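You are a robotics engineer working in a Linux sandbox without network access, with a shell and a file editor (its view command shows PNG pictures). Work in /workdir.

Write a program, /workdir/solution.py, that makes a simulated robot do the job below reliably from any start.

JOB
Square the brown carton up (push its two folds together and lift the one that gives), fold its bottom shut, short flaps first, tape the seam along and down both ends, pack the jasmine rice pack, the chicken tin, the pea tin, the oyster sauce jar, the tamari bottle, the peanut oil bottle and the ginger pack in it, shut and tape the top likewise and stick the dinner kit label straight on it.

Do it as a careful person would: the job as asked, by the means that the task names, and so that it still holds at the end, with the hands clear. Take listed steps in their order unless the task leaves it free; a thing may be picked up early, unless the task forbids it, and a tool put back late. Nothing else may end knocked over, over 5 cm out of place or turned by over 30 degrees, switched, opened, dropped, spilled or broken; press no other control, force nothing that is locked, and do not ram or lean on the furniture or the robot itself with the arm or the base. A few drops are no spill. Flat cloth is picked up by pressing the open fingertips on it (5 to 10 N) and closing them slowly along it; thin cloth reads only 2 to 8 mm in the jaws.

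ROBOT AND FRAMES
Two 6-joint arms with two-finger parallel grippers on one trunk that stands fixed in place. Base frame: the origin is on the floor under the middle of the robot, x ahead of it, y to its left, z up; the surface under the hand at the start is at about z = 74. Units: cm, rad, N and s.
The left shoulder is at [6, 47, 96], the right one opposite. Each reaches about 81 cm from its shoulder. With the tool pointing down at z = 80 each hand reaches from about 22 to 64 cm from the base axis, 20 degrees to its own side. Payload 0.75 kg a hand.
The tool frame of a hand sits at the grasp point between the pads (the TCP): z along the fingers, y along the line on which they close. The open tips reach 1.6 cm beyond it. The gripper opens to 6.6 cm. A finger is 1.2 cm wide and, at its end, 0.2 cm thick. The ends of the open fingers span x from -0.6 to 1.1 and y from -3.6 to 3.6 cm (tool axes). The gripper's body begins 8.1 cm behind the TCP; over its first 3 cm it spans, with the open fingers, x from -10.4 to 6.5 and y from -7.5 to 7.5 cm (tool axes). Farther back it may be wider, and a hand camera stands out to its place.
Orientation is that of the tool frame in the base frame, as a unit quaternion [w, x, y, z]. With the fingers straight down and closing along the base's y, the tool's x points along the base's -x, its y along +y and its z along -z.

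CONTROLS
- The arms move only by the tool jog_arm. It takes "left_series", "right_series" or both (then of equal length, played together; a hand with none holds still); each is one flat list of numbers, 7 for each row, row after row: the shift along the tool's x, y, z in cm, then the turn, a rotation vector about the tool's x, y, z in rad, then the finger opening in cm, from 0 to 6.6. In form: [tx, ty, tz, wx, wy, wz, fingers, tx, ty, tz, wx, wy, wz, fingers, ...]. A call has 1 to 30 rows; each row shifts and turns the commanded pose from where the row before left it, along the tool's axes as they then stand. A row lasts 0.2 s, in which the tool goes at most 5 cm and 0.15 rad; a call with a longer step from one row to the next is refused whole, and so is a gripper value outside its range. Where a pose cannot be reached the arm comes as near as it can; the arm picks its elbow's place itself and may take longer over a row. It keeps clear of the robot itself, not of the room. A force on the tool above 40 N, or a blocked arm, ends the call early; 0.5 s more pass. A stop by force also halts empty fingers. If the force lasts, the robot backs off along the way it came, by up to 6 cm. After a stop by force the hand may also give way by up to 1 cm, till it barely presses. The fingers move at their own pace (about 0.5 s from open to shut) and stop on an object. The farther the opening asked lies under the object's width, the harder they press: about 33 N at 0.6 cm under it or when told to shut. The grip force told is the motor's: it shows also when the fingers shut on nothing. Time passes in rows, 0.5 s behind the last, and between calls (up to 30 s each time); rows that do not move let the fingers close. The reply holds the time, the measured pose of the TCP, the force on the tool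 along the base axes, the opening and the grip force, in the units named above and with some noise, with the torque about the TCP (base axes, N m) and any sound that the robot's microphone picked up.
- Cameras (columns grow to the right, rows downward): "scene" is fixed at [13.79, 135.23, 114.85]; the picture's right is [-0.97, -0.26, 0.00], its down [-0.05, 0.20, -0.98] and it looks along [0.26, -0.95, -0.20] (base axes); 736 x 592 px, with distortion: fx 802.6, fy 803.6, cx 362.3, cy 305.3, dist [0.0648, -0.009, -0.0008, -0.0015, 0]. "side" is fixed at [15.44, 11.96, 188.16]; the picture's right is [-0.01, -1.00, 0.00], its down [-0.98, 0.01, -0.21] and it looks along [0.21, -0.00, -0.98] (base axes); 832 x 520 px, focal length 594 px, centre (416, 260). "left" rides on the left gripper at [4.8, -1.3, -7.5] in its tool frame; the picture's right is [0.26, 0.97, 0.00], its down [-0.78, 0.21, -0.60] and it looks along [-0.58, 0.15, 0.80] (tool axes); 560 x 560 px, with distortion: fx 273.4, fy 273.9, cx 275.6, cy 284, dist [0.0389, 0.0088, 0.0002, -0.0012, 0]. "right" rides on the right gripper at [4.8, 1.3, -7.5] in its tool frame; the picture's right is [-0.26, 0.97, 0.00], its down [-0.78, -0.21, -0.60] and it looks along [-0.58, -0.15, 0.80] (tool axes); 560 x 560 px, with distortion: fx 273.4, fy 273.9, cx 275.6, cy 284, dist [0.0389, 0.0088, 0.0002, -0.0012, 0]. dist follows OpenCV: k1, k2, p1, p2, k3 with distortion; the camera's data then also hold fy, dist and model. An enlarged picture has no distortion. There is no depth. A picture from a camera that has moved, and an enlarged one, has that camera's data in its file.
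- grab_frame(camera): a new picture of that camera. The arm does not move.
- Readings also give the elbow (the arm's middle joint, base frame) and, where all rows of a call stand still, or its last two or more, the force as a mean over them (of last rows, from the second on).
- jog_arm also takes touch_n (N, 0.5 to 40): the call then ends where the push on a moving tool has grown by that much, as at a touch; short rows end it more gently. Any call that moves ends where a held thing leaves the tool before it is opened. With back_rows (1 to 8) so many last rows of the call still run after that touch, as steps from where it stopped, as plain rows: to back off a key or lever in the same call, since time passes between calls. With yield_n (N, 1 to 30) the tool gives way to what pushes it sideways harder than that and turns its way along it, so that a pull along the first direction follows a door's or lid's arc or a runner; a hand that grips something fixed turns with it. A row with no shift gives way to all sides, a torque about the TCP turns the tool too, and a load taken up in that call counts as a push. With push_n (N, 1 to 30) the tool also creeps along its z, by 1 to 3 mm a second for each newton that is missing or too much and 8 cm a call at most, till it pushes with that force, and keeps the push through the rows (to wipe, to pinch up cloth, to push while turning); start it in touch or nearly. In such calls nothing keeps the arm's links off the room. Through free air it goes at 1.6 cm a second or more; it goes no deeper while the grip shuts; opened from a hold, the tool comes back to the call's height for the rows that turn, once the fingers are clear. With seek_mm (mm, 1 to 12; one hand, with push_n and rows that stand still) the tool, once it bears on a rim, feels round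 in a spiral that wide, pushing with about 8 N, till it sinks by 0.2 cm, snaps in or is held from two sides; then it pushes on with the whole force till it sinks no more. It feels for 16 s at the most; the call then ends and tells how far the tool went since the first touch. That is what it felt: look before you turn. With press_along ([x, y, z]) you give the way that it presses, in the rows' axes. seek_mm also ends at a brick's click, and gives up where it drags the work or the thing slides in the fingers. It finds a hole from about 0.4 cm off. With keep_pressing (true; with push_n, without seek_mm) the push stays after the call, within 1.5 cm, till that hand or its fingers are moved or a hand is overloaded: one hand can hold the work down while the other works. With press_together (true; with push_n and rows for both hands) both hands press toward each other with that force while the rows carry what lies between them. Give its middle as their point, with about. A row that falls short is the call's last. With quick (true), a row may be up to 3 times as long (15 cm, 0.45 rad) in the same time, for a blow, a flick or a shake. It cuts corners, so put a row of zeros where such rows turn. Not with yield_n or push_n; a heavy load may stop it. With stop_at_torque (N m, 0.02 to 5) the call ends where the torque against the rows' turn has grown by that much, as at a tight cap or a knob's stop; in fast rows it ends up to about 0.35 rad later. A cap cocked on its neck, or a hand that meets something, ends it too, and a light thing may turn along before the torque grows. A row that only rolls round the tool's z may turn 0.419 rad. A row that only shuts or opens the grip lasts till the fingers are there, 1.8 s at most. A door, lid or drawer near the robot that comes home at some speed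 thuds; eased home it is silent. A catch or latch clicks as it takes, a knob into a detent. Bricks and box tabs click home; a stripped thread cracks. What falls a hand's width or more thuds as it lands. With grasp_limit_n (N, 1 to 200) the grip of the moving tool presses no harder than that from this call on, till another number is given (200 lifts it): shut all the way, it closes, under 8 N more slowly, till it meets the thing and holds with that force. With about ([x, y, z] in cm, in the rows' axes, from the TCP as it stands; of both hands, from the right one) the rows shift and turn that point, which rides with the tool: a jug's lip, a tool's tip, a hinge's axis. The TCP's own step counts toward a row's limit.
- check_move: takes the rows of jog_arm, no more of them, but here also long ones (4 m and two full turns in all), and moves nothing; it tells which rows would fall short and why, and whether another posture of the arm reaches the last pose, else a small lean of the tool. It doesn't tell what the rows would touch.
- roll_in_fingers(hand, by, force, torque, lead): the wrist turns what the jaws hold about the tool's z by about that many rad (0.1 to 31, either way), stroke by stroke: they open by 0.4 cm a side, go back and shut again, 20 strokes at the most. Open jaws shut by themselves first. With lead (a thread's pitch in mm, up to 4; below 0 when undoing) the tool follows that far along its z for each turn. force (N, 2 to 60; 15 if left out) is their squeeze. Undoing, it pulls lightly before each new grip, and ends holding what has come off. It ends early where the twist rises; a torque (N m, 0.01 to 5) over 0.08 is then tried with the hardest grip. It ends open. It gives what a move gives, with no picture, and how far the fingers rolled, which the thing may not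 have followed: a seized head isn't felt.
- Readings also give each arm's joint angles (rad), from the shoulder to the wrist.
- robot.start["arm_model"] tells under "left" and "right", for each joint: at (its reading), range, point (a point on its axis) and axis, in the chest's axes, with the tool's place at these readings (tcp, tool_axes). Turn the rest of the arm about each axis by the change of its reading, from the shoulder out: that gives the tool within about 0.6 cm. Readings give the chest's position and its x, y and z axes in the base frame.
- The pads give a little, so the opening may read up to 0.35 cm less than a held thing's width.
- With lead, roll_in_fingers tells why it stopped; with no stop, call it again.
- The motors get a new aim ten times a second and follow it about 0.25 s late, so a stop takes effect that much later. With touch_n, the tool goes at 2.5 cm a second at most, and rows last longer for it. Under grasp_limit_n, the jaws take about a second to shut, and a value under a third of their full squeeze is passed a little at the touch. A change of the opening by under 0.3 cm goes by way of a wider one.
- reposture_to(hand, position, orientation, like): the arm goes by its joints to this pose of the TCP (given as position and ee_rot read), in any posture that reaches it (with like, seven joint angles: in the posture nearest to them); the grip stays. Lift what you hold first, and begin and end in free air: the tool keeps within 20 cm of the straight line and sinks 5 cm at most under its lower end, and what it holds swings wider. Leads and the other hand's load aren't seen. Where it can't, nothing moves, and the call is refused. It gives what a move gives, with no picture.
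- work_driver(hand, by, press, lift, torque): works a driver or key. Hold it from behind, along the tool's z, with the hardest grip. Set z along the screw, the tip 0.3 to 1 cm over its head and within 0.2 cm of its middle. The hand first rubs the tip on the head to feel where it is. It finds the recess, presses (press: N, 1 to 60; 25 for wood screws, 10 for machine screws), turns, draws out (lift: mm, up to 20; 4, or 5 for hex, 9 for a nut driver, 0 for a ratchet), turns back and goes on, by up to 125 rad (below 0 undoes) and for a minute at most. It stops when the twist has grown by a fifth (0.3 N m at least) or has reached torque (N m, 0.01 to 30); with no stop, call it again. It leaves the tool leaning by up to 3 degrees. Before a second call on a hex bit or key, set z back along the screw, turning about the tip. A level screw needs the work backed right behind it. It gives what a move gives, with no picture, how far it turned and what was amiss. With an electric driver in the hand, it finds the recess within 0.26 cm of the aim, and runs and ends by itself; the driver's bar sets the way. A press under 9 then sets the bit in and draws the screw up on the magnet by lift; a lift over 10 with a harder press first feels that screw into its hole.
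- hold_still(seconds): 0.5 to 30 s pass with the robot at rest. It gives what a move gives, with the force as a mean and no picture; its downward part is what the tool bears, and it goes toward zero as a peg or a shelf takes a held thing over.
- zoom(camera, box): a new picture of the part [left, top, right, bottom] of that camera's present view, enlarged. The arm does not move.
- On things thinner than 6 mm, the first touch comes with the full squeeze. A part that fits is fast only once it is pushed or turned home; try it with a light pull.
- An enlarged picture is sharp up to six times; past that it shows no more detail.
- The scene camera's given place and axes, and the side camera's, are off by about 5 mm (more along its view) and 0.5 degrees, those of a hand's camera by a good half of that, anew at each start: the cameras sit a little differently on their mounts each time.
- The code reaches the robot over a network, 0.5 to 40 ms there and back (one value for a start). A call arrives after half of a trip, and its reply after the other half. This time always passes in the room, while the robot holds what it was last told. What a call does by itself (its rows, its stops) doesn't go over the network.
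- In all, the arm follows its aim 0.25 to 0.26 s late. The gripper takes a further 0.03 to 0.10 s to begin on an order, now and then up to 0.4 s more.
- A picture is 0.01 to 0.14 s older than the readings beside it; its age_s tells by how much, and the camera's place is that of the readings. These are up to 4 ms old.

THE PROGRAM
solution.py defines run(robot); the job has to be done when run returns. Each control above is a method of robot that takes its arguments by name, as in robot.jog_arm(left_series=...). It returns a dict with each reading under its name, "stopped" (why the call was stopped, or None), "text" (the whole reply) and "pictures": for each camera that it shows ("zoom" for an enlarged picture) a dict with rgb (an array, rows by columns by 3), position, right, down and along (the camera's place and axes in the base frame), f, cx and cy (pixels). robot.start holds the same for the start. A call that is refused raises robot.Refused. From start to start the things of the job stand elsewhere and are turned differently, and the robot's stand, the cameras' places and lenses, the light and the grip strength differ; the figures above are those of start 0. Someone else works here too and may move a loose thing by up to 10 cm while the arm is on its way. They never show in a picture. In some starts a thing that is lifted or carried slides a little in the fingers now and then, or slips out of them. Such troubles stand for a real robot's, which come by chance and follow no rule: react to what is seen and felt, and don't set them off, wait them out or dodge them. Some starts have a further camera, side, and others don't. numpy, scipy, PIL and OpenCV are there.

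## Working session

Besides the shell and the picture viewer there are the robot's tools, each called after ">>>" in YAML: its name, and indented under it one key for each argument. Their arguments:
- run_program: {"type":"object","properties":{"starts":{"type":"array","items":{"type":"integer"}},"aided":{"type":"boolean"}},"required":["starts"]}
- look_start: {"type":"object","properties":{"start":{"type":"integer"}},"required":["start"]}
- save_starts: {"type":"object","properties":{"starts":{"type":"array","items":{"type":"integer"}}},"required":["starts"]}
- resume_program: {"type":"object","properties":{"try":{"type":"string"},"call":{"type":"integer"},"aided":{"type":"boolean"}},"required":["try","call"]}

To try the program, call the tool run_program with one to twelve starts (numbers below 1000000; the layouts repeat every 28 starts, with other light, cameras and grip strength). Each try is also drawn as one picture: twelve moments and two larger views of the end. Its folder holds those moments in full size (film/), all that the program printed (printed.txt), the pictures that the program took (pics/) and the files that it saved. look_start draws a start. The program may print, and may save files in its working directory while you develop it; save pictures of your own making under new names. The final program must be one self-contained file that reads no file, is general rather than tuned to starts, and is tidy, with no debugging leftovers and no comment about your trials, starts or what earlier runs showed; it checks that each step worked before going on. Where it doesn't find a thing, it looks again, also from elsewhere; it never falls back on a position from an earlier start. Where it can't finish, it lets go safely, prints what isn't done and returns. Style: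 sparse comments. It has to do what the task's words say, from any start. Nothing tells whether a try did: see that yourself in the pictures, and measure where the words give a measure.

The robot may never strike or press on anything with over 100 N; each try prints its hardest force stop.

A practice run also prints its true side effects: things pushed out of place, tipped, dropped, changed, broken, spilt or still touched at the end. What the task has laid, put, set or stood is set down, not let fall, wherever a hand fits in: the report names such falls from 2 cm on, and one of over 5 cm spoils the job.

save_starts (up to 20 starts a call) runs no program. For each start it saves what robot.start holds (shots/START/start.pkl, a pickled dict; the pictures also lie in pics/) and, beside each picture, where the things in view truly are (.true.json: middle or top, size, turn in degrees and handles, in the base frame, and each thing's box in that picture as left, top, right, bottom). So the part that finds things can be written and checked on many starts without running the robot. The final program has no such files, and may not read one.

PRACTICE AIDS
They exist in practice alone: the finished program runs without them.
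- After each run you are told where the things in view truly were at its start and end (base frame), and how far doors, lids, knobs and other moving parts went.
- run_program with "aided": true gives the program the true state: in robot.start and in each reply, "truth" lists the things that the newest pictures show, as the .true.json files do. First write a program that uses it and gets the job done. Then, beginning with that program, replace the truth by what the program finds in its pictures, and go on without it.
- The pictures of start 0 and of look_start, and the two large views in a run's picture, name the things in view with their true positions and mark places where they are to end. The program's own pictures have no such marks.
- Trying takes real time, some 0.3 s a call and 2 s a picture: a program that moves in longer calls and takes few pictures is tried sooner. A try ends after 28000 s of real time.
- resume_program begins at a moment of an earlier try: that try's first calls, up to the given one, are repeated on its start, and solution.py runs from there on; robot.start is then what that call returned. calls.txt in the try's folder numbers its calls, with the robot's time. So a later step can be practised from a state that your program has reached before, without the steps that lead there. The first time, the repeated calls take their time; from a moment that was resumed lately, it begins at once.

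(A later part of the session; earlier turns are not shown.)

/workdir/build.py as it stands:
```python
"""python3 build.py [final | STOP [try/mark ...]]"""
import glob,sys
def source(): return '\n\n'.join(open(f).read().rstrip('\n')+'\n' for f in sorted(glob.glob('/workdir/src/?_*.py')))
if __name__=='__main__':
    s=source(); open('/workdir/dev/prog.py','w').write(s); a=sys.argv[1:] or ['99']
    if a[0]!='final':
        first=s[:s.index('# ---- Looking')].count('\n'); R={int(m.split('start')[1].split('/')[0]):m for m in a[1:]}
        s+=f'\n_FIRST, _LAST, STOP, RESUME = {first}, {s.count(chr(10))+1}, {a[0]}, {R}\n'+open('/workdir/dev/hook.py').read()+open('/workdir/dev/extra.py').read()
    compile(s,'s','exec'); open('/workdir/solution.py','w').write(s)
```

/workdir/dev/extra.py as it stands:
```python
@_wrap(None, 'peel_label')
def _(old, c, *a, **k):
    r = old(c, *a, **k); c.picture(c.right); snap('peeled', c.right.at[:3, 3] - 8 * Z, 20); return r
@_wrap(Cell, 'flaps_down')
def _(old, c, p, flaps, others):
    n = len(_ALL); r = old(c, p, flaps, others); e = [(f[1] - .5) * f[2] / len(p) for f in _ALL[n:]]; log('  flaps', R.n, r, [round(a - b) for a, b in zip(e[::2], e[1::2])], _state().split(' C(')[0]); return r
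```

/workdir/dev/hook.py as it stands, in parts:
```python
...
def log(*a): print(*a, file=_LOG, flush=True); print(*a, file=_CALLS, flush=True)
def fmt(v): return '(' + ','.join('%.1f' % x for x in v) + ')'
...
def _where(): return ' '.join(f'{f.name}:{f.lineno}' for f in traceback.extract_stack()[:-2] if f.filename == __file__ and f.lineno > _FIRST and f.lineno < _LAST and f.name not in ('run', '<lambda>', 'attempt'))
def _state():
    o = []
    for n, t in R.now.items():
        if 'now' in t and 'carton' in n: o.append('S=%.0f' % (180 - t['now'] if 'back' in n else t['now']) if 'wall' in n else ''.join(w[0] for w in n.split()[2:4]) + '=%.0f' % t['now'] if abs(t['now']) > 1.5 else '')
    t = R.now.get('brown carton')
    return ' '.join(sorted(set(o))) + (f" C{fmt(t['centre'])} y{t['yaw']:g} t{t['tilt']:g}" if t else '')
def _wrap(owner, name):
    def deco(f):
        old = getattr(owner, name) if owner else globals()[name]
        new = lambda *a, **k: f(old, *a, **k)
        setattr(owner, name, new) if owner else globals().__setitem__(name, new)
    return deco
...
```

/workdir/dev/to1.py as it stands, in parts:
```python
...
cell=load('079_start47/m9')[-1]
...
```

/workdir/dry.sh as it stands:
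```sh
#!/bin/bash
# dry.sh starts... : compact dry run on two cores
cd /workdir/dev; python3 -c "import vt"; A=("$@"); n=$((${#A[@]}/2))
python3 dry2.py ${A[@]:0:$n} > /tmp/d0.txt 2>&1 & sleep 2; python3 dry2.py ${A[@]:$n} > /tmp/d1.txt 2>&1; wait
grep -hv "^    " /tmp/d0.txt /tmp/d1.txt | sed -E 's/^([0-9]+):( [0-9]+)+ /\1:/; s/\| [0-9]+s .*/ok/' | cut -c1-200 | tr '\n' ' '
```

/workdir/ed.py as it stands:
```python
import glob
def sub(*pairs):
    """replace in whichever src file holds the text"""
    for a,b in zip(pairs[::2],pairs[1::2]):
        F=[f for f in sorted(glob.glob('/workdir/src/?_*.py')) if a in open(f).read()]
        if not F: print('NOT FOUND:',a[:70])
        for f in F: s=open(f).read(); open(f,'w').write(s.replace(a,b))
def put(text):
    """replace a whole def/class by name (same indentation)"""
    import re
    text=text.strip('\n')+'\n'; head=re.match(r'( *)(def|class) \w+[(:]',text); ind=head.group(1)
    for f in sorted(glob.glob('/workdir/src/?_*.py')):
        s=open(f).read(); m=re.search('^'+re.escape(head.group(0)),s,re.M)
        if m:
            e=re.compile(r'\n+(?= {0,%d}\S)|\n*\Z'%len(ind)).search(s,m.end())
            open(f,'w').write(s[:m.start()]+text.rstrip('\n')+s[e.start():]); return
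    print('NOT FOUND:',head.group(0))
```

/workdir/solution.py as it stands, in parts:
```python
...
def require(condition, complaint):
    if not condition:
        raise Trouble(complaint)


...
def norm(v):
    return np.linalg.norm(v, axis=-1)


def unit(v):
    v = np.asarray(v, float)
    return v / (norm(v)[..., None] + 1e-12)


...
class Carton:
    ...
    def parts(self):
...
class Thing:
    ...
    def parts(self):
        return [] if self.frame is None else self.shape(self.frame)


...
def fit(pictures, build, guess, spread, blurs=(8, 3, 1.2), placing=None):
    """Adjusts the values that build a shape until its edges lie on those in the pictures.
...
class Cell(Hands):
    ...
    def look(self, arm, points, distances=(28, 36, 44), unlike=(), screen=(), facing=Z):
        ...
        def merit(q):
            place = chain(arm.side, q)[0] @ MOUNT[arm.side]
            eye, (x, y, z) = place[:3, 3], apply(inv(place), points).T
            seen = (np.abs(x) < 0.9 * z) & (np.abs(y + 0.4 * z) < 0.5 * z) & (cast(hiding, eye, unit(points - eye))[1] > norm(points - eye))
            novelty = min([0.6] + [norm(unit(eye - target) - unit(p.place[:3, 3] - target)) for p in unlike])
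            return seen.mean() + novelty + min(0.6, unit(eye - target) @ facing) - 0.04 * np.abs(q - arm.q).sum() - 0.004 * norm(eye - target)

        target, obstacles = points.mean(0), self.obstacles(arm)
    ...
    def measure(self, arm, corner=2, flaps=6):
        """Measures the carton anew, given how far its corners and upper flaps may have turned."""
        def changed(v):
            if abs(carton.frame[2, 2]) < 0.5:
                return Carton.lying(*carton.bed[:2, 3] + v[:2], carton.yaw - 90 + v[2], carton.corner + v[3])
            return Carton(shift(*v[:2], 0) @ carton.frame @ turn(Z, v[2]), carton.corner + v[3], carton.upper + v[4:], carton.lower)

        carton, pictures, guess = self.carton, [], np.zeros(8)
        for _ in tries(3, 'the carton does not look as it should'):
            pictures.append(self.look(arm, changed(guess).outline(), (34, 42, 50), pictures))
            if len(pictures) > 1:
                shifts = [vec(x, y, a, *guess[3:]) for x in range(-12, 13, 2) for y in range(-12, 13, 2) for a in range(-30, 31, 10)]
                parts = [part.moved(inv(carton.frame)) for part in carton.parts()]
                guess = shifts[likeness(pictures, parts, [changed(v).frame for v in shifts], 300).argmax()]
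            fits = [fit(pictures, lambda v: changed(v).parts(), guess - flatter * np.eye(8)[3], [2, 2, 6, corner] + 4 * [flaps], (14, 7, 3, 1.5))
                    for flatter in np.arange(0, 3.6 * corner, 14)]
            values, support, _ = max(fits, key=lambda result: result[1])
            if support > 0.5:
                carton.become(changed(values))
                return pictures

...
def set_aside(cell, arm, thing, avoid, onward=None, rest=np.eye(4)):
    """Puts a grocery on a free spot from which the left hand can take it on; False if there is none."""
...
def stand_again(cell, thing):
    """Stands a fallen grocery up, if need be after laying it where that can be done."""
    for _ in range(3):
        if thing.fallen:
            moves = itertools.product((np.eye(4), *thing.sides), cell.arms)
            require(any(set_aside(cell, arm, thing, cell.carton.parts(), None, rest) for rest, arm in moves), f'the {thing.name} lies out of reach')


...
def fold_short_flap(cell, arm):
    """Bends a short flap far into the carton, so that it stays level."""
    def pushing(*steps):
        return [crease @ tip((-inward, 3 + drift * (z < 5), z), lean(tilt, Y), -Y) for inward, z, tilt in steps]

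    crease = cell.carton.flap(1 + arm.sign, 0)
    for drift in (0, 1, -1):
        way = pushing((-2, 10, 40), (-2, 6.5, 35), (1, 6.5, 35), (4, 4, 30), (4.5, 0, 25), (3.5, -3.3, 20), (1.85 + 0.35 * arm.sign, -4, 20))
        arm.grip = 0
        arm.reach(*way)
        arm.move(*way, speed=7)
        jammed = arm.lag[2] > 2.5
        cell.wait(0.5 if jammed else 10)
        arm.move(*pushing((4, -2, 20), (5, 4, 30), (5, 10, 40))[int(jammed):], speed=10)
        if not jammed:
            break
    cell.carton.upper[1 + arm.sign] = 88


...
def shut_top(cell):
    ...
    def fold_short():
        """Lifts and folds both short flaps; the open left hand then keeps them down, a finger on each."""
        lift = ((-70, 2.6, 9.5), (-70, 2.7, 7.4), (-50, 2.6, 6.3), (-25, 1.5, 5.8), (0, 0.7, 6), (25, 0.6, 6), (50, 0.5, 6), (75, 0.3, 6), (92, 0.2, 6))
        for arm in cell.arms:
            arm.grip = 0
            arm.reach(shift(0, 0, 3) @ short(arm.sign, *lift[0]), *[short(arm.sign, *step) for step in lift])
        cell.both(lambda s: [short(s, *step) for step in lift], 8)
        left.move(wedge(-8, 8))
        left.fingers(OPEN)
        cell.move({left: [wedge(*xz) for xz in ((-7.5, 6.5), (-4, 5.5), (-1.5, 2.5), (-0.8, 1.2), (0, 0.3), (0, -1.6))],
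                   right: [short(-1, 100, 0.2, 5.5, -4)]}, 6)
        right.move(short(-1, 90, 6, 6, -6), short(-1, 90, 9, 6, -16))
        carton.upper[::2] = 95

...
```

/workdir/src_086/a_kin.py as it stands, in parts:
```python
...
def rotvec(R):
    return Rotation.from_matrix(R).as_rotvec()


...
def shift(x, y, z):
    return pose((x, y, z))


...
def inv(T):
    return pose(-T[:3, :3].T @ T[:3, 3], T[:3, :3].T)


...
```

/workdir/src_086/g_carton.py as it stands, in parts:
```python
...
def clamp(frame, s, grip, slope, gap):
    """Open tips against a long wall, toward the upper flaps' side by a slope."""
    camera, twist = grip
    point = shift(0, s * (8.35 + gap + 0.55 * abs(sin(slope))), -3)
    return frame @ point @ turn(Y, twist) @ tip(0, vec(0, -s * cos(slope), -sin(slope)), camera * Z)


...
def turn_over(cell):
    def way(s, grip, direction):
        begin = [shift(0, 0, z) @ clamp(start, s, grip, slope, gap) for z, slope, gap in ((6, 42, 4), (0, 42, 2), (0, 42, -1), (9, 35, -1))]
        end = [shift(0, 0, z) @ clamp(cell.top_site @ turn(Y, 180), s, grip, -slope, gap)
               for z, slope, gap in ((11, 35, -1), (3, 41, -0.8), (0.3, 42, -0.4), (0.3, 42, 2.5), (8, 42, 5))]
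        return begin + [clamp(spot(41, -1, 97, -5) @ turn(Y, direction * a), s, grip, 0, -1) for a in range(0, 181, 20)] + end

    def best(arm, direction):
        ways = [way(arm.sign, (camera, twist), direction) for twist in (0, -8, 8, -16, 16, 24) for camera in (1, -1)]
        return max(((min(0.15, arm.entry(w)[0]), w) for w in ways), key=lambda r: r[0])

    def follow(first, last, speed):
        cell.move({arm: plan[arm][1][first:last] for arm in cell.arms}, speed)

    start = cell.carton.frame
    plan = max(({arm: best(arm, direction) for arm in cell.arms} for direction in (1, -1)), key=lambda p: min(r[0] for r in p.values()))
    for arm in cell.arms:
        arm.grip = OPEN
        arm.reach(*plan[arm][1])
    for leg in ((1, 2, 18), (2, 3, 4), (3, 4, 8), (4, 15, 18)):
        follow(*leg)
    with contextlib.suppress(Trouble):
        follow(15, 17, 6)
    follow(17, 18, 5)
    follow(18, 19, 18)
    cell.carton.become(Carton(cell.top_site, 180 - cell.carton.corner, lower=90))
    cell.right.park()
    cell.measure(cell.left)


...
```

```bash
cd /workdir && sed -n 80,200p dev/hook.py | cut -c1-260; cat runs/086_start108/log.txt | grep -n "==\|step\|mark" | head -20; ls runs/086_start108/m*.pk
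```

```text
@_wrap(Cell, 'calibrate')
def _(old, c):
    try: return old(c)
    finally: log('  calibrate sup %.2f' % _FITS[0][1], fmt(c.left.errors[:6]), fmt(c.right.errors[:6]), c.carton and _coff(c))
@_wrap(None, 'gauge_gun')
def _(old, c, *a, **k):
    try: return old(c, *a, **k)
    finally:
        _draw('gun', tape_shape(c.right.at @ c.right.hold) + c.carton.parts()); H = c.right.hold @ GUN_GRASP; log('  gun', R.n, fmt(H[:3, 3]), fmt(np.degrees(rotvec(H[:3, :3]))), 'sup %.2f' % _FITS[0][1], _feel(c.right))
@_wrap(None, 'place')
def _(old, *a, **k):
    th = next(x for x in a if isinstance(x, Arm)).held; r = old(*a, **k); log('  placed', R.n, fmt(th.frame[:2, 3]), _off(th)); return r
@_wrap(None, 'let_go')
def _(old, c, *a, **k):
    e = sys.exc_info()[1]; e and log('  RETRY', R.n, str(e)[:90], [(x.name, x.lineno) for x in traceback.extract_tb(e.__traceback__) if _FIRST < x.lineno < _LAST][1:]); e and snap('retry', (42, 10, 85), 35); return old(c, *a, **k)
@_wrap(None, 'tape_shares')
def _(old, c, *a, **k):
    r = old(c, *a, **k); log('  tape', R.n, np.round(r, 2).tolist()); return r
@_wrap(None, 'label')
def _(old, c, *a, **k):
    try: return old(c, *a, **k)
    finally: t = R.truth.get('dinner kit label'); log('  label', [(fmt(f[0]), round(f[1], 2)) for f in _ALL[-3:]], t and (fmt(apply(inv(c.carton.top), t['centre'])), t['yaw'], t['tilt']), c.carton.yaw, _state())
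def _roller(a):
    t, b = R.now.get('red tape gun'), R.now.get('brown carton'); G = a.at @ a.hold; c = a.hands.carton
    if not t or not b: return ''
    u, v = unit(apply(G, (0, 0, 2.9)) - apply(G, (-9.35, -1.7, 2.9))), unit(np.array(t['centre']) - t['handles'][0]); Q = rot(np.cross(u, v)) @ G[:3, :3]
    yaw = c.yaw + wrap(b['yaw'] - c.yaw, 180); side = np.sign(apply(inv(c.frame), b['centre'])[1]); T = spot(*b['centre'], yaw) @ shift(-8 * side * cos(c.corner), -8.16 * side, 5.6)
    return 'T' + fmt(apply(inv(T), t['centre'] + Q @ (14.1, -5, 0))) + 't%d' % t['tilt']
def _feel(a):
    c = a.hands
    return (' R' + fmt(apply(inv(c.carton.top), (a.at @ a.hold @ ROLLER)[:3, 3])) + _roller(a) if a.held is c.gun else '') + _feel2(a)
def _feel2(a):
    if not a.push.any(): return ''
    J = jacobian(a.side, a.reading); n = unit(a.push); j = (J.T @ np.r_[n, np.cross(a.at[:3, :3] @ a.point, n)] / 100 * GIVE / DRAG)
    d = (a.q - a.offset(a.q) - a.reading + a.trim + 0 * DRAG * a.drag) / DRAG
    return ' P%.0f%+.1f' % (norm(a.push), j @ d / (j @ j))
def snap(name, at=None, size=22, cam='scene'):
    p = R.r.start['pictures'].get(cam) or _CAMS[cam]; d = np.array(at) - p['position']; z = d @ p['along']; u = p['cx'] + p['f'] * (d @ p['right']) / z; v = p['cy'] + p['f'] * (d @ p['down']) / z; s = p['f'] * size / z; H, W = p['rgb'].shape[:2]
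    im = R.zoom(camera=cam, box=[max(0, u - s), max(0, v - s * H / W), min(W, u + s), min(H, v + s * H / W)])['pictures']['zoom']['rgb'][..., ::-1].copy()
    cv2.putText(im, f'{START} {R.n} {name}', (5, 25), 0, .8, (0, 255, 255), 2); cv2.imwrite(f'v_{R.n:04d}_{name}.jpg', im)
START = int(os.getcwd().split('start')[-1]) if 'start' in os.getcwd() else -1
def run(robot):
    global R, _CAMS
    R = _Robot(robot); first = 0; t0 = time.time(); _CAMS = robot.start.get('pictures')
    if robot.start['time'] > 0: first, R.n, R.truth, _CAMS, cell = _U(open(f'/workdir/runs/{RESUME[START]}.pk', 'rb')).load()
    else: cell = Cell(R)
    for o, fresh in zip([cell, *cell.arms], (lambda c: [c, *c.arms])(Cell(R))): vars(o).update({k: v for k, v in vars(fresh).items() if k not in vars(o)})
    _S = list(steps(cell)); _S.insert(2, ("-", lambda c: None))
    for k, (name, step) in list(enumerate(_S))[first:STOP]:
        try: attempt(cell, step)
        except Exception as e:
            log('FAIL', k, name, repr(e), [(x.name, x.lineno) for x in traceback.extract_tb(e.__traceback__) if x.lineno < _LAST][-5:]); snap('fail', (42, 0, 85), 35); return
        cell.wait(.5); _dump(f'm{k+1}', (k + 1, R.n, R.truth, _CAMS, cell)); log(f'# m{k+1} call {R.n} t {R.last["time"]:.0f} real {time.time()-t0:.0f} {name}')
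        if k == 0:
            log('  front', cell.front, 'edge', cell.edge, *map(_off, cell.things))
            pickle.dump({'edge': cell.edge, 'front': cell.front, **{t.name: t.frame for t in cell.things}}, open(f'/workdir/data/lay{START%28}.pkl', 'wb'))
    log('DONE')
runs/086_start108/m1.pk
runs/086_start108/m2.pk
runs/086_start108/m3.pk
runs/086_start108/m4.pk
runs/086_start108/m5.pk
runs/086_start108/m6.pk
runs/086_start108/m7.pk
runs/086_start108/m8.pk
runs/086_start108/m9.pk
```

```bash
cd /workdir && grep "^#" runs/086_start108/log.txt | tail -3; grep "^# m9" runs/086_start1*/log.txt; sed -n 259,263p runs/086_start108/moves.txt | sed 's/.*S=/S=/'; cp dev/extra.py dev/extra_clean.py; cat >> dev/extra.py <<'EOF'
@_wrap(Hands, 'send')
def _(old, c, tracks):
    r = old(c, tracks)
    if 'turn_over' in _where() and len(tracks) == 2: log('   s', R.n, *[f"| {a.side[0]} e{fmt(a.lag)} r{fmt(np.degrees(rotvec((inv(a.goal) @ a.at)[:3,:3])))} F{np.round(R.last[a.side+'_contact_force']).astype(int).tolist()}" for a in tracks], _state().split('C')[-1])
    return r
@_wrap(Hands, 'play')
def _(old, c, tracks):
    if 'turn_over' in _where() and len(tracks) == 2 and len(tracks[c.left]) > 30:
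        return all(old(c, {a: t[k:k + 6] for a, t in tracks.items()}) for k in range(0, len(tracks[c.left]), 6))
    return old(c, tracks)
EOF
python3 build.py 10 086_start108/m9
```

```text
# m7 call 241 t 411 real 779 fold the bottom
# m8 call 312 t 538 real 1048 tape the bottom
# m9 call 313 t 540 real 1051 make room for packing
runs/086_start100/log.txt:# m9 call 373 t 615 real 1095 make room for packing
runs/086_start104/log.txt:# m9 call 313 t 535 real 998 make room for packing
runs/086_start107/log.txt:# m9 call 317 t 547 real 1018 make room for packing
runs/086_start108/log.txt:# m9 call 313 t 540 real 1051 make room for packing
runs/086_start109/log.txt:# m9 call 302 t 544 real 977 make room for packing
runs/086_start110/log.txt:# m9 call 379 t 645 real 1244 make room for packing
runs/086_start111/log.txt:# m9 call 327 t 542 real 1003 make room for packing
runs/086_start112/log.txt:# m9 call 395 t 690 real 1256 make room for packing
runs/086_start113/log.txt:# m9 call 380 t 639 real 1223 make room for packing
runs/086_start114/log.txt:# m9 call 355 t 630 real 1229 make room for packing
runs/086_start115/log.txt:# m9 call 418 t 658 real 1141 make room for packing
runs/086_start116/log.txt:# m9 call 298 t 491 real 954 make room for packing
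S=92 bb=90 bt=-3 fb=90 ft=5 lb=92 C(42.6,7.8,87.6) y145 t90
S=92 bb=90 fb=90 rb=91 C(43.4,7.0,94.4) y147 t93
S=92 bb=90 fb=90 C(39.3,7.9,91.0) y-32 t90
S=92 bb=90 fb=90 rb=90 C(39.0,7.6,85.3) y56 t92
S=92 bb=90 fb=90 rb=90 C(39.0,7.6,85.3) y56 t92
```

>>> resume_program:
  try: "086_start108"
  call: 313
  aided: true

```text
start 108: the program ran to its end; ended at 608 s after 29 calls; force stops 0; side effects: none; picture: runs/087_start108/film.png
truly, at the start (base frame, cm): brown carton middle [44.7, 3.0, 74.2], turned -90.0 degrees; jasmine rice pack middle [65.9, 10.6, 78.4], turned 143.0 degrees; brown carton inside top [39.7, 3.0, 82.3], turned -90.0 degrees; chicken tin middle [31.7, 22.5, 77.0], turned 116.0 degrees; pea tin middle [49.5, 39.2, 77.7], turned -28.0 degrees; oyster sauce jar middle [66.8, 38.3, 77.3], turned -179.0 degrees; tamari bottle middle [57.2, 27.5, 78.5], turned 33.0 degrees; peanut oil bottle middle [42.8, 20.2, 78.0], turned 15.0 degrees; ginger pack middle [33.3, 42.4, 77.0], turned 3.0 degrees; dinner kit label middle [66.7, -36.0, 81.5], turned -90.0 degrees; brown carton back bottom flap middle [35.1, -13.0, 75.1], turned to 0.0 degrees (shut 90.0, open 0.0); brown carton right bottom flap middle [35.5, -16.0, 74.5], turned to -0.0 degrees (shut 90.0, open 0.0); brown carton back wall middle [44.7, -13.0, 75.1], turned to 178.0 degrees (shut 90.0, open 0.0); brown carton front bottom flap middle [35.1, 3.0, 74.2], turned to 0.0 degrees (shut 90.0, open 0.0); brown carton right wall middle [44.7, -16.0, 74.5], turned to 2.0 degrees (shut 90.0, open 0.0); brown carton left bottom flap middle [35.5, 6.0, 74.8], turned to 0.0 degrees (shut 90.0, open 0.0)
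truly, at the end (base frame, cm): brown carton middle [40.4, 6.6, 85.3], turned 56.0 degrees; jasmine rice pack middle [42.2, 45.2, 78.4], turned -138.0 degrees; brown carton inside top [31.8, 2.6, 85.1], turned 56.0 degrees; chicken tin middle [55.8, 45.5, 77.0], turned 159.0 degrees; pea tin middle [30.1, 34.7, 77.7], turned -40.0 degrees; oyster sauce jar middle [66.8, 38.3, 77.3], turned -179.0 degrees; tamari bottle middle [49.8, 43.8, 78.5], turned 47.0 degrees; peanut oil bottle middle [60.2, 39.6, 78.0], turned 46.0 degrees; ginger pack middle [33.3, 42.4, 77.0], turned 3.0 degrees; dinner kit label middle [66.7, -36.0, 81.5], turned -90.0 degrees; brown carton front bottom flap middle [33.6, 6.3, 85.2], turned to 90.3 degrees (shut 90.0, open 0.0); brown carton left bottom flap middle [31.4, 2.3, 92.5], turned to 90.0 degrees (shut 90.0, open 0.0); brown carton left wall middle [35.7, -0.5, 96.5], turned to 92.0 degrees (shut 90.0, open 0.0); red tape gun middle [46.2, -39.2, 76.9], turned 11.0 degrees; brown carton front top flap middle [48.4, 1.2, 85.3], turned to 0.9 degrees (shut 90.0, open 0.0); brown carton back top flap middle [39.3, -12.4, 85.4], turned to -1.2 degrees (shut 90.0, open 0.0)
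truly, parts that move: brown carton back bottom flap turns from 90 (shut) to 0 (open) degrees: 0 at the start, -8.8 to 90.4 on the way, 90 at the end; brown carton right bottom flap turns from 90 (shut) to 0 (open) degrees: -0 at the start, -0.1 to 150.9 on the way, 90 at the end; brown carton back wall turns from 90 (shut) to 0 (open) degrees: 178 at the start, 87.7 to 178 on the way, 88 at the end; brown carton front bottom flap turns from 90 (shut) to 0 (open) degrees: 0 at the start, -3.8 to 90.4 on the way, 90.3 at the end; brown carton right wall turns from 90 (shut) to 0 (open) degrees: 2 at the start, 2 to 135 on the way, 92 at the end; brown carton left bottom flap turns from 90 (shut) to 0 (open) degrees: 0 at the start, -3 to 152.4 on the way, 90 at the end; brown carton left wall turns from 90 (shut) to 0 (open) degrees: 2 at the start, 2 to 135 on the way, 92 at the end; brown carton left top flap turns from 90 (shut) to 0 (open) degrees: 0 at the start, 0 to 0.1 on the way, 0.1 at the end
the carton does not look as it should
```

```bash
cd /workdir; cat runs/087_start108/log.txt | cut -c1-220
```

```text
   s 318 | l e(0.1,0.4,-0.2) r(-0.0,-0.4,0.0) F[4, -1, 3] | r e(-0.3,0.1,-0.0) r(0.3,-0.4,-0.6) F[-4, -7, 4] (42.3,7.4,87.6) y145 t90
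   s 319 | l e(0.8,1.2,-0.5) r(0.1,-0.7,-0.9) F[17, 2, 2] | r e(-0.4,-0.1,-0.1) r(0.5,-0.6,-0.3) F[-12, -16, 8] (42.6,7.8,87.6) y145 t90
   s 320 | l e(0.7,1.1,-0.7) r(0.1,-1.0,-0.5) F[0, 5, -5] | r e(-0.3,-0.4,-1.0) r(-0.0,-1.6,-0.3) F[0, -5, -6] (43.3,7.2,93.5) y146 t92
   s 321 | l e(0.9,1.3,-0.8) r(0.7,-1.2,-0.0) F[8, 6, -5] | r e(0.6,-0.8,-0.3) r(-1.2,-0.5,0.2) F[-7, -12, 3] (43.3,7.4,93.7) y169 t88
   s 322 | l e(0.7,1.0,-0.6) r(0.9,0.3,-0.6) F[9, 6, -6] | r e(0.6,-0.8,-0.6) r(-1.0,0.6,0.7) F[7, -8, -7] (41.5,7.3,94.1) y172 t90
   s 323 | l e(0.9,1.0,-0.6) r(0.9,1.2,-0.4) F[9, 6, -7] | r e(0.7,-0.8,-0.6) r(-0.9,1.4,0.8) F[6, -8, -7] (40.2,7.4,95.3) y-5 t89
   s 324 | l e(0.9,0.9,-0.5) r(0.0,1.4,-0.1) F[-2, 13, -5] | r e(0.6,-0.7,-0.6) r(0.1,1.3,0.4) F[-1, -12, -8] (39.9,7.5,97.1) y-6 t89
   s 325 | l e(0.9,1.0,-0.5) r(-0.5,1.5,0.1) F[-6, 12, -2] | r e(0.6,-0.7,-0.5) r(0.4,0.9,0.2) F[-4, -11, -4] (40.8,7.5,98.8) y-6 t89
   s 326 | l e(1.4,1.5,-0.4) r(-1.8,0.9,-0.4) F[-8, 14, 1] | r e(0.6,-0.7,-0.7) r(0.5,0.9,0.4) F[6, -6, -4] (41.9,7.5,96.5) y-17 t90
   s 327 | l e(0.8,0.9,-0.4) r(-0.4,0.8,-0.1) F[-9, 12, -1] | r e(-0.3,-0.3,-0.8) r(0.0,1.1,-0.2) F[0, -6, -4] (40.7,6.9,92.2) y-32 t91
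   s 328 | l e(0.0,0.4,-0.2) r(0.3,0.4,0.2) F[2, -1, 4] | r e(-0.2,-0.2,-0.4) r(-0.2,0.2,-0.3) F[1, 2, 4] (40.4,6.6,85.3) y56 t92
   s 329 | l e(0.1,0.5,-0.2) r(0.4,0.5,-0.4) F[-11, 6, 2] | r e(-0.0,-0.2,-0.4) r(0.2,0.6,-0.1) F[6, 6, -6] (40.4,6.6,85.3) y56 t92
   s 330 | l e(0.2,0.5,-0.6) r(0.6,0.3,-0.4) F[-3, 1, -5] | r e(-0.1,-0.4,-0.5) r(-0.1,0.5,0.6) F[6, 6, -2] (40.4,6.6,85.3) y56 t92
  measure 341 sup 0.32/467 at(37.0,-1.0) y-34 S88 [0, 0, 0, 0] err(1.4,-1.0,-5.5)-90 |  S=92 fb=90 lb=90
FAIL 9 turn the carton over Trouble('the carton does not look as it should') [('attempt', 2075), ('turn_over', 1623), ('measure', 1124), ('tries', 30)]
```

```bash
cd /workdir && python3 - <<'EOF'
from ed import *
sub("""        begin = [shift(0, 0, z) @ clamp(start, s, grip, slope, gap) for z, slope, gap in ((6, 42, 4), (0, 42, 2), (0, 42, -1), (9, 35, -1))]
""","""        begin = [shift(0, 0, z) @ clamp(start, s, grip, slope, gap)
                 for z, slope, gap in ((6, 42, 4), (0, 42, 2), (0, 42, -1.1), (1, 41, -1.7), (9, 35, -1.7))]
""")
sub("((11, 35, -1), (3, 41, -0.8), (0.3, 42, -0.4)","((11, 35, -1.4), (3, 41, -1), (0.3, 42, -0.4)")
sub("s, grip, 0, -1) for a in","s, grip, 0, -1.4) for a in")
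sub("((1, 2, 18), (2, 3, 4), (3, 4, 8), (4, 15, 18))","((1, 2, 18), (2, 4, 4), (4, 5, 8), (5, 16, 18))")
sub("follow(15, 17, 6)\n    follow(17, 18, 5)\n    follow(18, 19, 18)","follow(16, 18, 6)\n    follow(18, 19, 5)\n    follow(19, 20, 18)")
EOF
sed -n '/^def turn_over/,/^def /p' src/g_carton.py; python3 build.py 10 086_start108/m9
for r in runs/08[3-6]_start*; do grep "turn_over" $r/moves.txt 2>/dev/null| grep follow | sed -n 3p | sed 's/.*C(/C(/' | tr '\n' ' '; done
```

```text
def turn_over(cell):
    def way(s, grip, direction):
        begin = [shift(0, 0, z) @ clamp(start, s, grip, slope, gap)
                 for z, slope, gap in ((6, 42, 4), (0, 42, 2), (0, 42, -1.1), (1, 41, -1.7), (9, 35, -1.7))]
        end = [shift(0, 0, z) @ clamp(cell.top_site @ turn(Y, 180), s, grip, -slope, gap)
               for z, slope, gap in ((11, 35, -1.4), (3, 41, -1), (0.3, 42, -0.4), (0.3, 42, 2.5), (8, 42, 5))]
        return begin + [clamp(spot(41, -1, 97, -5) @ turn(Y, direction * a), s, grip, 0, -1.4) for a in range(0, 181, 20)] + end

    def best(arm, direction):
        ways = [way(arm.sign, (camera, twist), direction) for twist in (0, -8, 8, -16, 16, 24) for camera in (1, -1)]
        return max(((min(0.15, arm.entry(w)[0]), w) for w in ways), key=lambda r: r[0])

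    def follow(first, last, speed):
        cell.move({arm: plan[arm][1][first:last] for arm in cell.arms}, speed)

    start = cell.carton.frame
    plan = max(({arm: best(arm, direction) for arm in cell.arms} for direction in (1, -1)), key=lambda p: min(r[0] for r in p.values()))
    for arm in cell.arms:
        arm.grip = OPEN
        arm.reach(*plan[arm][1])
    for leg in ((1, 2, 18), (2, 4, 4), (4, 5, 8), (5, 16, 18)):
        follow(*leg)
    with contextlib.suppress(Trouble):
        follow(16, 18, 6)
    follow(18, 19, 5)
    follow(19, 20, 18)
    cell.carton.become(Carton(cell.top_site, 180 - cell.carton.corner, lower=90))
    cell.right.park()
    cell.measure(cell.left)


def spread_flaps(cell):
C(42.5,7.1,95.8) y145 t91 C(42.4,8.0,96.1) y152 t91 C(41.9,7.1,96.1) y147 t91 C(42.6,7.2,96.5) y145 t93 C(42.3,7.5,95.9) y147 t91 C(42.2,6.9,96.4) y146 t91 C(42.0,7.2,96.2) y145 t91 C(41.1,7.5,96.7) y147 t92 C(41.9,6.9,95.9) y149 t89 C(42.2,7.9,96.1) y146 t91 C(42.7,6.2,96.4) y140 t91 C(42.4,8.0,96.4) y147 t92 C(42.7,7.4,96.2) y145 t91 C(42.4,7.1,96.2) y147 t92 C(41.4,7.2,96.1) y149 t90 C(43.4,7.0,94.4) y147 t93 C(42.2,7.0,96.1) y147 t90 C(41.5,7.0,96.4) y148 t92 C(42.3,6.9,96.4) y144 t93 C(42.4,7.5,96.2) y145 t92 C(42.9,7.2,96.2) y146 t91 C(42.5,6.8,96.3) y145 t91 C(43.0,7.0,96.0) y147 t89 C(41.6,6.3,96.0) y146 t91 
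```

>>> resume_program:
  try: "086_start108"
  call: 313
  aided: true

```text
start 108: the program ran to its end; ended at 604 s after 26 calls; force stops 0; side effects: none; picture: runs/088_start108/film.png
truly, at the start (base frame, cm): brown carton middle [44.7, 3.0, 74.2], turned -90.0 degrees; jasmine rice pack middle [65.9, 10.6, 78.4], turned 143.0 degrees; brown carton inside top [39.7, 3.0, 82.3], turned -90.0 degrees; chicken tin middle [31.7, 22.5, 77.0], turned 116.0 degrees; pea tin middle [49.5, 39.2, 77.7], turned -28.0 degrees; oyster sauce jar middle [66.8, 38.3, 77.3], turned -179.0 degrees; tamari bottle middle [57.2, 27.5, 78.5], turned 33.0 degrees; peanut oil bottle middle [42.8, 20.2, 78.0], turned 15.0 degrees; ginger pack middle [33.3, 42.4, 77.0], turned 3.0 degrees; dinner kit label middle [66.7, -36.0, 81.5], turned -90.0 degrees; brown carton back bottom flap middle [35.1, -13.0, 75.1], turned to 0.0 degrees (shut 90.0, open 0.0); brown carton right bottom flap middle [35.5, -16.0, 74.5], turned to -0.0 degrees (shut 90.0, open 0.0); brown carton back wall middle [44.7, -13.0, 75.1], turned to 178.0 degrees (shut 90.0, open 0.0); brown carton front bottom flap middle [35.1, 3.0, 74.2], turned to 0.0 degrees (shut 90.0, open 0.0); brown carton right wall middle [44.7, -16.0, 74.5], turned to 2.0 degrees (shut 90.0, open 0.0); brown carton left bottom flap middle [35.5, 6.0, 74.8], turned to 0.0 degrees (shut 90.0, open 0.0)
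truly, at the end (base frame, cm): brown carton middle [41.8, 5.8, 79.7], turned -33.0 degrees; jasmine rice pack middle [42.2, 45.2, 78.4], turned -138.0 degrees; brown carton inside top [37.3, -1.0, 74.8], turned -33.0 degrees; chicken tin middle [55.8, 45.5, 77.0], turned 159.0 degrees; pea tin middle [30.1, 34.7, 77.7], turned -40.0 degrees; oyster sauce jar middle [66.8, 38.3, 77.3], turned -179.0 degrees; tamari bottle middle [49.8, 43.8, 78.5], turned 47.0 degrees; peanut oil bottle middle [60.2, 39.6, 78.0], turned 46.0 degrees; ginger pack middle [33.3, 42.4, 77.0], turned 3.0 degrees; dinner kit label middle [66.7, -36.0, 81.5], turned -90.0 degrees; brown carton front top flap middle [41.7, 5.8, 89.4], turned to 1.2 degrees (shut 90.0, open 0.0); brown carton left top flap middle [27.7, 5.3, 89.0], turned to -0.0 degrees (shut 90.0, open 0.0); brown carton right top flap middle [46.4, -7.0, 89.0], turned to 0.0 degrees (shut 90.0, open 0.0); brown carton back top flap middle [32.3, -7.6, 89.4], turned to -1.3 degrees (shut 90.0, open 0.0); brown carton left wall middle [27.7, 5.3, 79.7], turned to 92.0 degrees (shut 90.0, open 0.0); brown carton right wall middle [46.4, -7.0, 79.7], turned to 92.0 degrees (shut 90.0, open 0.0)
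truly, parts that move: brown carton back bottom flap turns from 90 (shut) to 0 (open) degrees: 0 at the start, 0 to 90.1 on the way, 90 at the end; brown carton right bottom flap turns from 90 (shut) to 0 (open) degrees: -0 at the start, -0 to 91.3 on the way, 90 at the end; brown carton back wall turns from 90 (shut) to 0 (open) degrees: 178 at the start, 88 to 178 on the way, 88 at the end; brown carton front bottom flap turns from 90 (shut) to 0 (open) degrees: 0 at the start, 0 to 90.3 on the way, 90.3 at the end; brown carton right wall turns from 90 (shut) to 0 (open) degrees: 2 at the start, 2 to 92 on the way, 92 at the end; brown carton left bottom flap turns from 90 (shut) to 0 (open) degrees: 0 at the start, 0 to 92.2 on the way, 90 at the end; brown carton left wall turns from 90 (shut) to 0 (open) degrees: 92 at the start, 92 to 92 on the way, 92 at the end; brown carton left top flap turns from 90 (shut) to 0 (open) degrees: 0 at the start, 0 to 0 on the way, -0 at the end
```

```bash
cd /workdir; cat runs/088_start108/log.txt | cut -c1-220
```

```text
   s 318 | l e(0.1,0.4,-0.2) r(-0.0,-0.4,0.0) F[4, -1, 3] | r e(-0.2,0.1,0.1) r(0.5,-0.2,-0.4) F[-4, -6, 4] (42.3,7.4,87.6) y145 t90
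   s 319 | l e(1.4,1.9,-1.1) r(0.7,-1.7,-0.7) F[17, 6, -4] | r e(-0.5,-0.7,-1.0) r(-0.2,-1.9,-0.9) F[-11, -20, 0] (42.8,7.9,88.0) y145 t91
   s 320 | l e(1.6,2.1,-0.8) r(0.9,-1.8,-0.3) F[9, 10, -5] | r e(-0.2,-0.5,-1.2) r(-0.3,-1.8,-1.2) F[-4, -13, -6] (42.9,8.0,96.3) y145 t93
   s 321 | l e(1.6,1.9,-1.1) r(1.9,-1.4,-0.4) F[10, 13, -6] | r e(0.8,-1.0,-0.3) r(-1.4,-0.4,0.6) F[-9, -19, 4] (43.0,7.7,96.4) y170 t88
   s 322 | l e(1.1,1.5,-0.8) r(1.4,0.5,-0.5) F[10, 13, -7] | r e(1.0,-1.1,-0.3) r(-1.2,1.0,0.6) F[7, -14, -5] (42.9,7.3,96.9) y174 t90
   s 323 | l e(1.3,1.4,-0.6) r(1.1,1.9,-0.3) F[8, 12, -6] | r e(1.2,-1.2,-0.5) r(-0.4,2.1,0.7) F[7, -13, -6] (43.2,7.2,96.7) y173 t90
   s 324 | l e(1.2,1.4,-0.8) r(-0.0,2.1,-0.3) F[-2, 20, -7] | r e(1.0,-1.1,-0.5) r(0.2,2.0,0.6) F[-4, -19, -7] (43.1,7.2,96.4) y-5 t89
   s 325 | l e(1.2,1.5,-0.6) r(-1.0,1.8,0.2) F[-4, 19, -3] | r e(1.0,-1.1,-0.6) r(1.0,1.4,0.2) F[-4, -18, -4] (43.0,7.2,96.3) y-6 t89
   s 326 | l e(1.8,2.1,-0.6) r(-2.4,1.1,-0.1) F[-8, 21, 0] | r e(0.9,-1.0,-0.8) r(1.0,0.6,0.3) F[5, -11, -4] (42.9,7.3,93.5) y-17 t89
   s 327 | l e(1.2,1.4,-0.4) r(-1.1,1.4,-0.1) F[-7, 15, -1] | r e(-0.1,-0.6,-1.0) r(0.1,1.6,-0.4) F[-1, -10, -4] (42.1,6.3,90.2) y-34 t91
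   s 328 | l e(0.1,0.4,-0.2) r(0.2,0.6,0.4) F[3, -1, 4] | r e(-0.0,-0.2,-0.2) r(-0.1,0.2,-0.3) F[1, 2, 4] (41.8,5.8,79.7) y-33 t90
   s 329 | l e(0.0,0.4,-0.2) r(0.3,0.4,-0.3) F[-11, 6, 2] | r e(0.0,-0.2,-0.3) r(0.1,0.6,-0.2) F[6, 6, -6] (41.8,5.8,79.7) y-33 t90
   s 330 | l e(0.2,0.5,-0.5) r(0.5,0.3,-0.4) F[4, -2, -4] | r e(-0.0,-0.4,-0.5) r(-0.1,0.6,0.1) F[6, 7, -2] (41.8,5.8,79.7) y-33 t90
  measure 338 sup 0.63/223 at(37.1,-1.1) y-33 S88 [1, 1, 1, 0] err(0.0,-0.2,0.1)-0 |  S=92
# m10 call 339 t 604 real 82 turn the carton over
DONE
```

```bash
cd /workdir && cp dev/extra_clean.py dev/extra.py && python3 - <<'EOF'
from ed import *
sub("""            return seen.mean() + novelty + min(0.6, unit(eye - target) @ facing) - 0.04 * np.abs(q - arm.q).sum() - 0.004 * norm(eye - target)
""","""            effort = 0.04 * np.abs(q - arm.q).sum() + 0.004 * norm(eye - target)
            return seen.mean() + novelty + min(0.6, unit(eye - target) @ facing) - effort
""")
sub("""            fits = [fit(pictures, lambda v: changed(v).parts(), guess - flatter * np.eye(8)[3], [2, 2, 6, corner] + 4 * [flaps], (14, 7, 3, 1.5))
""","""            fits = [fit(pictures, lambda v: changed(v).parts(), guess - flatter * np.eye(8)[3], spread, (14, 7, 3, 1.5))
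""")
sub("carton, pictures, guess = self.carton, [], np.zeros(8)\n","carton, pictures, guess, spread = self.carton, [], np.zeros(8), [2, 2, 6, corner] + 4 * [flaps]\n")
sub("""            moves = itertools.product((np.eye(4), *thing.sides), cell.arms)
            require(any(set_aside(cell, arm, thing, cell.carton.parts(), None, rest) for rest, arm in moves), f'the {thing.name} lies out of reach')
""","""            moved = any(set_aside(cell, arm, thing, cell.carton.parts(), None, rest)
                        for rest in (np.eye(4), *thing.sides) for arm in cell.arms)
            require(moved, f'the {thing.name} lies out of reach')
""")
sub("""(4.5, 0, 25), (3.5, -3.3, 20), (1.85""","""(4.5, 0, 25),
                      (3.5, -3.3, 20), (1.85""")
sub("""(0, 0.7, 6), (25, 0.6, 6), (50, 0.5, 6)""","""(0, 0.7, 6),
                (25, 0.6, 6), (50, 0.5, 6)""")
EOF
awk 'length>140' src/*.py; time ./dry.sh 3 20; python3 build.py final; cp -r src src_089; cp solution.py sol_v2.py; python3 -m pyflakes solution.py 2>&1 | head
```

```text
3:ok 20:ok 
python3.13: No module named pyflakes
real	0m26.479s
user	0m49.072s
sys	0m0.172s
```

>>> run_program:
  starts: [124,125,126,127,128,129,130,131,132,133,134,135]

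```text
start 124: the program ran to its end; ended at 1072 s after 643 calls; force stops 0; side effects: none; picture: runs/089_start124/film.png
truly, at the start (base frame, cm): brown carton middle [43.2, 0.4, 74.2], turned -70.0 degrees; jasmine rice pack middle [60.5, 17.8, 78.4], turned 102.0 degrees; brown carton inside top [38.5, -1.2, 82.3], turned -70.0 degrees; chicken tin middle [54.0, 27.3, 77.0], turned 166.0 degrees; pea tin middle [44.6, 33.9, 77.7], turned -151.0 degrees; oyster sauce jar middle [49.0, 17.7, 77.3], turned -156.0 degrees; tamari bottle middle [39.9, 26.1, 78.5], turned 100.0 degrees; peanut oil bottle middle [60.7, 38.3, 78.0], turned -9.0 degrees; ginger pack middle [35.2, 17.7, 77.0], turned -177.0 degrees; dinner kit label middle [74.3, -35.0, 81.5], turned -101.0 degrees; brown carton left bottom flap middle [33.5, 0.1, 74.8], turned to 0.0 degrees (shut 90.0, open 0.0); brown carton front bottom flap middle [34.1, -2.8, 74.2], turned to 0.0 degrees (shut 90.0, open 0.0); brown carton back bottom flap middle [39.6, -17.9, 75.1], turned to 0.0 degrees (shut 90.0, open 0.0); brown carton left wall middle [42.2, 3.3, 74.8], turned to 2.0 degrees (shut 90.0, open 0.0); brown carton left top flap middle [50.9, 6.4, 74.8], turned to 0.0 degrees (shut 90.0, open 0.0); brown carton right bottom flap middle [40.9, -20.6, 74.5], turned to -0.0 degrees (shut 90.0, open 0.0)
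truly, at the end (base frame, cm): brown carton middle [42.6, 4.8, 79.7], turned -34.0 degrees; jasmine rice pack middle [30.3, 0.4, 79.1], turned 146.0 degrees; brown carton inside top [38.0, -1.9, 74.8], turned -34.0 degrees; chicken tin middle [44.3, -3.0, 77.7], turned -58.0 degrees; pea tin middle [42.0, -8.4, 78.4], turned -170.0 degrees; oyster sauce jar middle [38.2, -3.1, 77.8], turned 170.0 degrees; tamari bottle middle [33.6, 5.2, 79.2], turned 110.0 degrees; peanut oil bottle middle [34.3, -5.1, 78.3], turned -102.0 degrees; ginger pack middle [39.5, 2.8, 77.3], turned -124.0 degrees; dinner kit label middle [35.2, -4.7, 85.5], turned -124.0 degrees; red tape gun middle [51.7, -45.5, 76.9], turned 5.0 degrees; knob bezel middle [46.7, 53.7, 74.4], turned -90.0 degrees; stove knob middle [54.7, 54.2, 75.4], turned -60.0 degrees; knob bezel middle [46.7, 61.7, 74.4], turned -90.0 degrees; stove knob middle [54.7, 61.7, 75.4], turned -120.0 degrees; brown carton back top flap middle [35.3, -5.1, 85.3], turned to 90.2 degrees (shut 90.0, open 0.0)
truly, parts that move: brown carton left bottom flap turns from 90 (shut) to 0 (open) degrees: 0 at the start, -5.8 to 150.8 on the way, 89.7 at the end; brown carton front bottom flap turns from 90 (shut) to 0 (open) degrees: 0 at the start, -10.9 to 90.4 on the way, 90.1 at the end; brown carton back bottom flap turns from 90 (shut) to 0 (open) degrees: 0 at the start, -8.8 to 90.5 on the way, 90 at the end; brown carton left wall turns from 90 (shut) to 0 (open) degrees: 2 at the start, 2 to 135 on the way, 91.6 at the end; brown carton left top flap turns from 90 (shut) to 0 (open) degrees: 0 at the start, -115.9 to 96.6 on the way, 89.9 at the end; brown carton right bottom flap turns from 90 (shut) to 0 (open) degrees: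 -0 at the start, -1.3 to 152.3 on the way, 89.8 at the end; brown carton right wall turns from 90 (shut) to 0 (open) degrees: 2 at the start, 2 to 135 on the way, 91.6 at the end; brown carton back wall turns from 90 (shut) to 0 (open) degrees: 178 at the start, 87.2 to 178 on the way, 88.4 at the end

start 125: the program ran to its end; ended at 1099 s after 647 calls; force stops 0; side effects: none; picture: runs/089_start125/film.png
truly, at the start (base frame, cm): brown carton middle [33.9, 5.2, 74.2], turned -82.0 degrees; jasmine rice pack middle [57.8, 46.3, 78.4], turned 89.0 degrees; brown carton inside top [29.0, 4.5, 82.3], turned -82.0 degrees; chicken tin middle [32.9, 29.9, 77.0], turned -165.0 degrees; pea tin middle [54.9, 35.6, 77.7], turned -35.0 degrees; oyster sauce jar middle [41.5, 29.9, 77.3], turned -112.0 degrees; tamari bottle middle [41.5, 22.6, 78.5], turned -1.0 degrees; peanut oil bottle middle [37.8, 39.1, 78.0], turned -180.0 degrees; ginger pack middle [57.4, 21.2, 77.0], turned 21.0 degrees; dinner kit label middle [66.6, -30.1, 81.5], turned -83.0 degrees; brown carton left wall middle [33.5, 8.1, 74.8], turned to 2.0 degrees (shut 90.0, open 0.0); brown carton back wall middle [36.2, -10.7, 75.1], turned to 178.0 degrees (shut 90.0, open 0.0); brown carton front top flap middle [43.4, 6.5, 74.2], turned to 0.0 degrees (shut 90.0, open 0.0); brown carton left top flap middle [42.6, 9.5, 74.8], turned to 0.0 degrees (shut 90.0, open 0.0); brown carton left bottom flap middle [24.3, 6.8, 74.8], turned to 0.0 degrees (shut 90.0, open 0.0); brown carton front bottom flap middle [24.4, 3.8, 74.2], turned to 0.0 degrees (shut 90.0, open 0.0)
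truly, at the end (base frame, cm): brown carton middle [41.3, 5.5, 79.7], turned -33.0 degrees; jasmine rice pack middle [29.3, 0.7, 79.1], turned 147.0 degrees; brown carton inside top [36.9, -1.3, 74.8], turned -33.0 degrees; chicken tin middle [43.2, -2.3, 77.7], turned -155.0 degrees; pea tin middle [40.6, -8.0, 78.4], turned -138.0 degrees; oyster sauce jar middle [37.0, -2.5, 77.8], turned -45.0 degrees; tamari bottle middle [32.4, 5.7, 79.2], turned 17.0 degrees; ginger pack middle [38.2, 3.3, 77.3], turned -123.0 degrees; dinner kit label middle [34.5, -3.9, 85.5], turned -123.0 degrees; red tape gun middle [41.6, -36.3, 76.9], turned 27.0 degrees; knob bezel middle [36.7, 63.7, 74.4], turned -90.0 degrees; stove knob middle [44.7, 64.2, 75.4], turned -60.0 degrees; igniter cap middle [52.2, 64.2, 75.5], turned -90.0 degrees; brown carton back top flap middle [34.2, -4.4, 85.3], turned to 90.3 degrees (shut 90.0, open 0.0); brown carton back wall middle [31.9, -7.9, 79.7], turned to 88.1 degrees (shut 90.0, open 0.0); brown carton right top flap middle [42.7, -4.9, 84.9], turned to 90.0 degrees (shut 90.0, open 0.0)
truly, parts that move: brown carton left wall turns from 90 (shut) to 0 (open) degrees: 2 at the start, 2 to 135 on the way, 91.9 at the end; brown carton back wall turns from 90 (shut) to 0 (open) degrees: 178 at the start, 86.5 to 178 on the way, 88.1 at the end; brown carton front top flap turns from 90 (shut) to 0 (open) degrees: 0 at the start, -113 to 90.3 on the way, 90.2 at the end; brown carton left top flap turns from 90 (shut) to 0 (open) degrees: 0 at the start, -102.3 to 96.6 on the way, 90 at the end; brown carton left bottom flap turns from 90 (shut) to 0 (open) degrees: 0 at the start, -3.2 to 150 on the way, 89.7 at the end; brown carton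 front bottom flap turns from 90 (shut) to 0 (open) degrees: 0 at the start, -5.5 to 90.4 on the way, 90 at the end; brown carton back bottom flap turns from 90 (shut) to 0 (open) degrees: 0 at the start, -9.6 to 90.4 on the way, 90 at the end; brown carton right bottom flap turns from 90 (shut) to 0 (open) degrees: -0 at the start, -0.7 to 152.6 on the way, 89.9 at the end

start 126: the program ran to its end; ended at 1063 s after 609 calls; force stops 0; side effects: none; picture: runs/089_start126/film.png
truly, at the start (base frame, cm): brown carton middle [48.7, 24.4, 74.2], turned -102.0 degrees; jasmine rice pack middle [42.7, 49.1, 78.4], turned -123.0 degrees; brown carton inside top [43.9, 25.4, 82.3], turned -102.0 degrees; chicken tin middle [71.3, 19.5, 77.0], turned -116.0 degrees; pea tin middle [69.1, 28.3, 77.7], turned -11.0 degrees; oyster sauce jar middle [72.8, 41.5, 77.3], turned 1.0 degrees; tamari bottle middle [54.4, 43.4, 78.5], turned 134.0 degrees; peanut oil bottle middle [60.7, 50.5, 78.0], turned 137.0 degrees; ginger pack middle [36.0, 41.3, 77.0], turned -42.0 degrees; dinner kit label middle [74.6, -29.0, 81.5], turned -59.0 degrees; brown carton right bottom flap middle [35.9, 7.6, 74.5], turned to -0.0 degrees (shut 90.0, open 0.0); brown carton back bottom flap middle [36.1, 10.7, 75.1], turned to 0.0 degrees (shut 90.0, open 0.0); brown carton back wall middle [45.5, 8.7, 75.1], turned to 178.0 degrees (shut 90.0, open 0.0); brown carton back top flap middle [55.0, 6.8, 75.1], turned to 0.0 degrees (shut 90.0, open 0.0); brown carton left bottom flap middle [40.3, 29.2, 74.8], turned to 0.0 degrees (shut 90.0, open 0.0); brown carton front bottom flap middle [39.3, 26.3, 74.2], turned to 0.0 degrees (shut 90.0, open 0.0)
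truly, at the end (base frame, cm): brown carton middle [42.4, 5.5, 79.7], turned -32.0 degrees; jasmine rice pack middle [30.4, 0.8, 79.1], turned 147.0 degrees; brown carton inside top [38.0, -1.4, 74.8], turned -32.0 degrees; chicken tin middle [44.8, -1.8, 77.7], turned -130.0 degrees; pea tin middle [42.1, -8.2, 78.4], turned -63.0 degrees; oyster sauce jar middle [38.6, -2.5, 77.8], turned -23.0 degrees; tamari bottle middle [33.8, 5.7, 79.2], turned 115.0 degrees; peanut oil bottle middle [34.3, -5.1, 78.3], turned 39.0 degrees; ginger pack middle [39.2, 3.1, 77.3], turned -124.0 degrees; dinner kit label middle [34.8, -3.9, 85.5], turned -122.0 degrees; red tape gun middle [51.0, -24.0, 76.9], turned -6.0 degrees; brown carton back top flap middle [35.4, -4.6, 85.3], turned to 90.2 degrees (shut 90.0, open 0.0); brown carton back wall middle [33.2, -8.0, 79.7], turned to 88.2 degrees (shut 90.0, open 0.0); brown carton right top flap middle [43.8, -5.0, 84.9], turned to 89.9 degrees (shut 90.0, open 0.0); knob bezel middle [46.7, 68.7, 74.4], turned -90.0 degrees
truly, parts that move: brown carton right bottom flap turns from 90 (shut) to 0 (open) degrees: -0 at the start, -0.7 to 152.8 on the way, 89.7 at the end; brown carton back bottom flap turns from 90 (shut) to 0 (open) degrees: 0 at the start, -7.2 to 90.4 on the way, 90 at the end; brown carton back wall turns from 90 (shut) to 0 (open) degrees: 178 at the start, 87.7 to 178 on the way, 88.2 at the end; brown carton back top flap turns from 90 (shut) to 0 (open) degrees: 0 at the start, -117.9 to 90.3 on the way, 90.2 at the end; brown carton left bottom flap turns from 90 (shut) to 0 (open) degrees: 0 at the start, -4.1 to 152.9 on the way, 89.7 at the end; brown carton front bottom flap turns from 90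 (shut) to 0 (open) degrees: 0 at the start, -1.5 to 90.5 on the way, 90 at the end; brown carton left wall turns from 90 (shut) to 0 (open) degrees: 2 at the start, 2 to 135 on the way, 91.8 at the end; brown carton left top flap turns from 90 (shut) to 0 (open) degrees: 0 at the start, -112.2 to 94.4 on the way, 89.9 at the end

start 127: the program ran to its end; ended at 1095 s after 639 calls; force stops 0; side effects: none; picture: runs/089_start127/film.png
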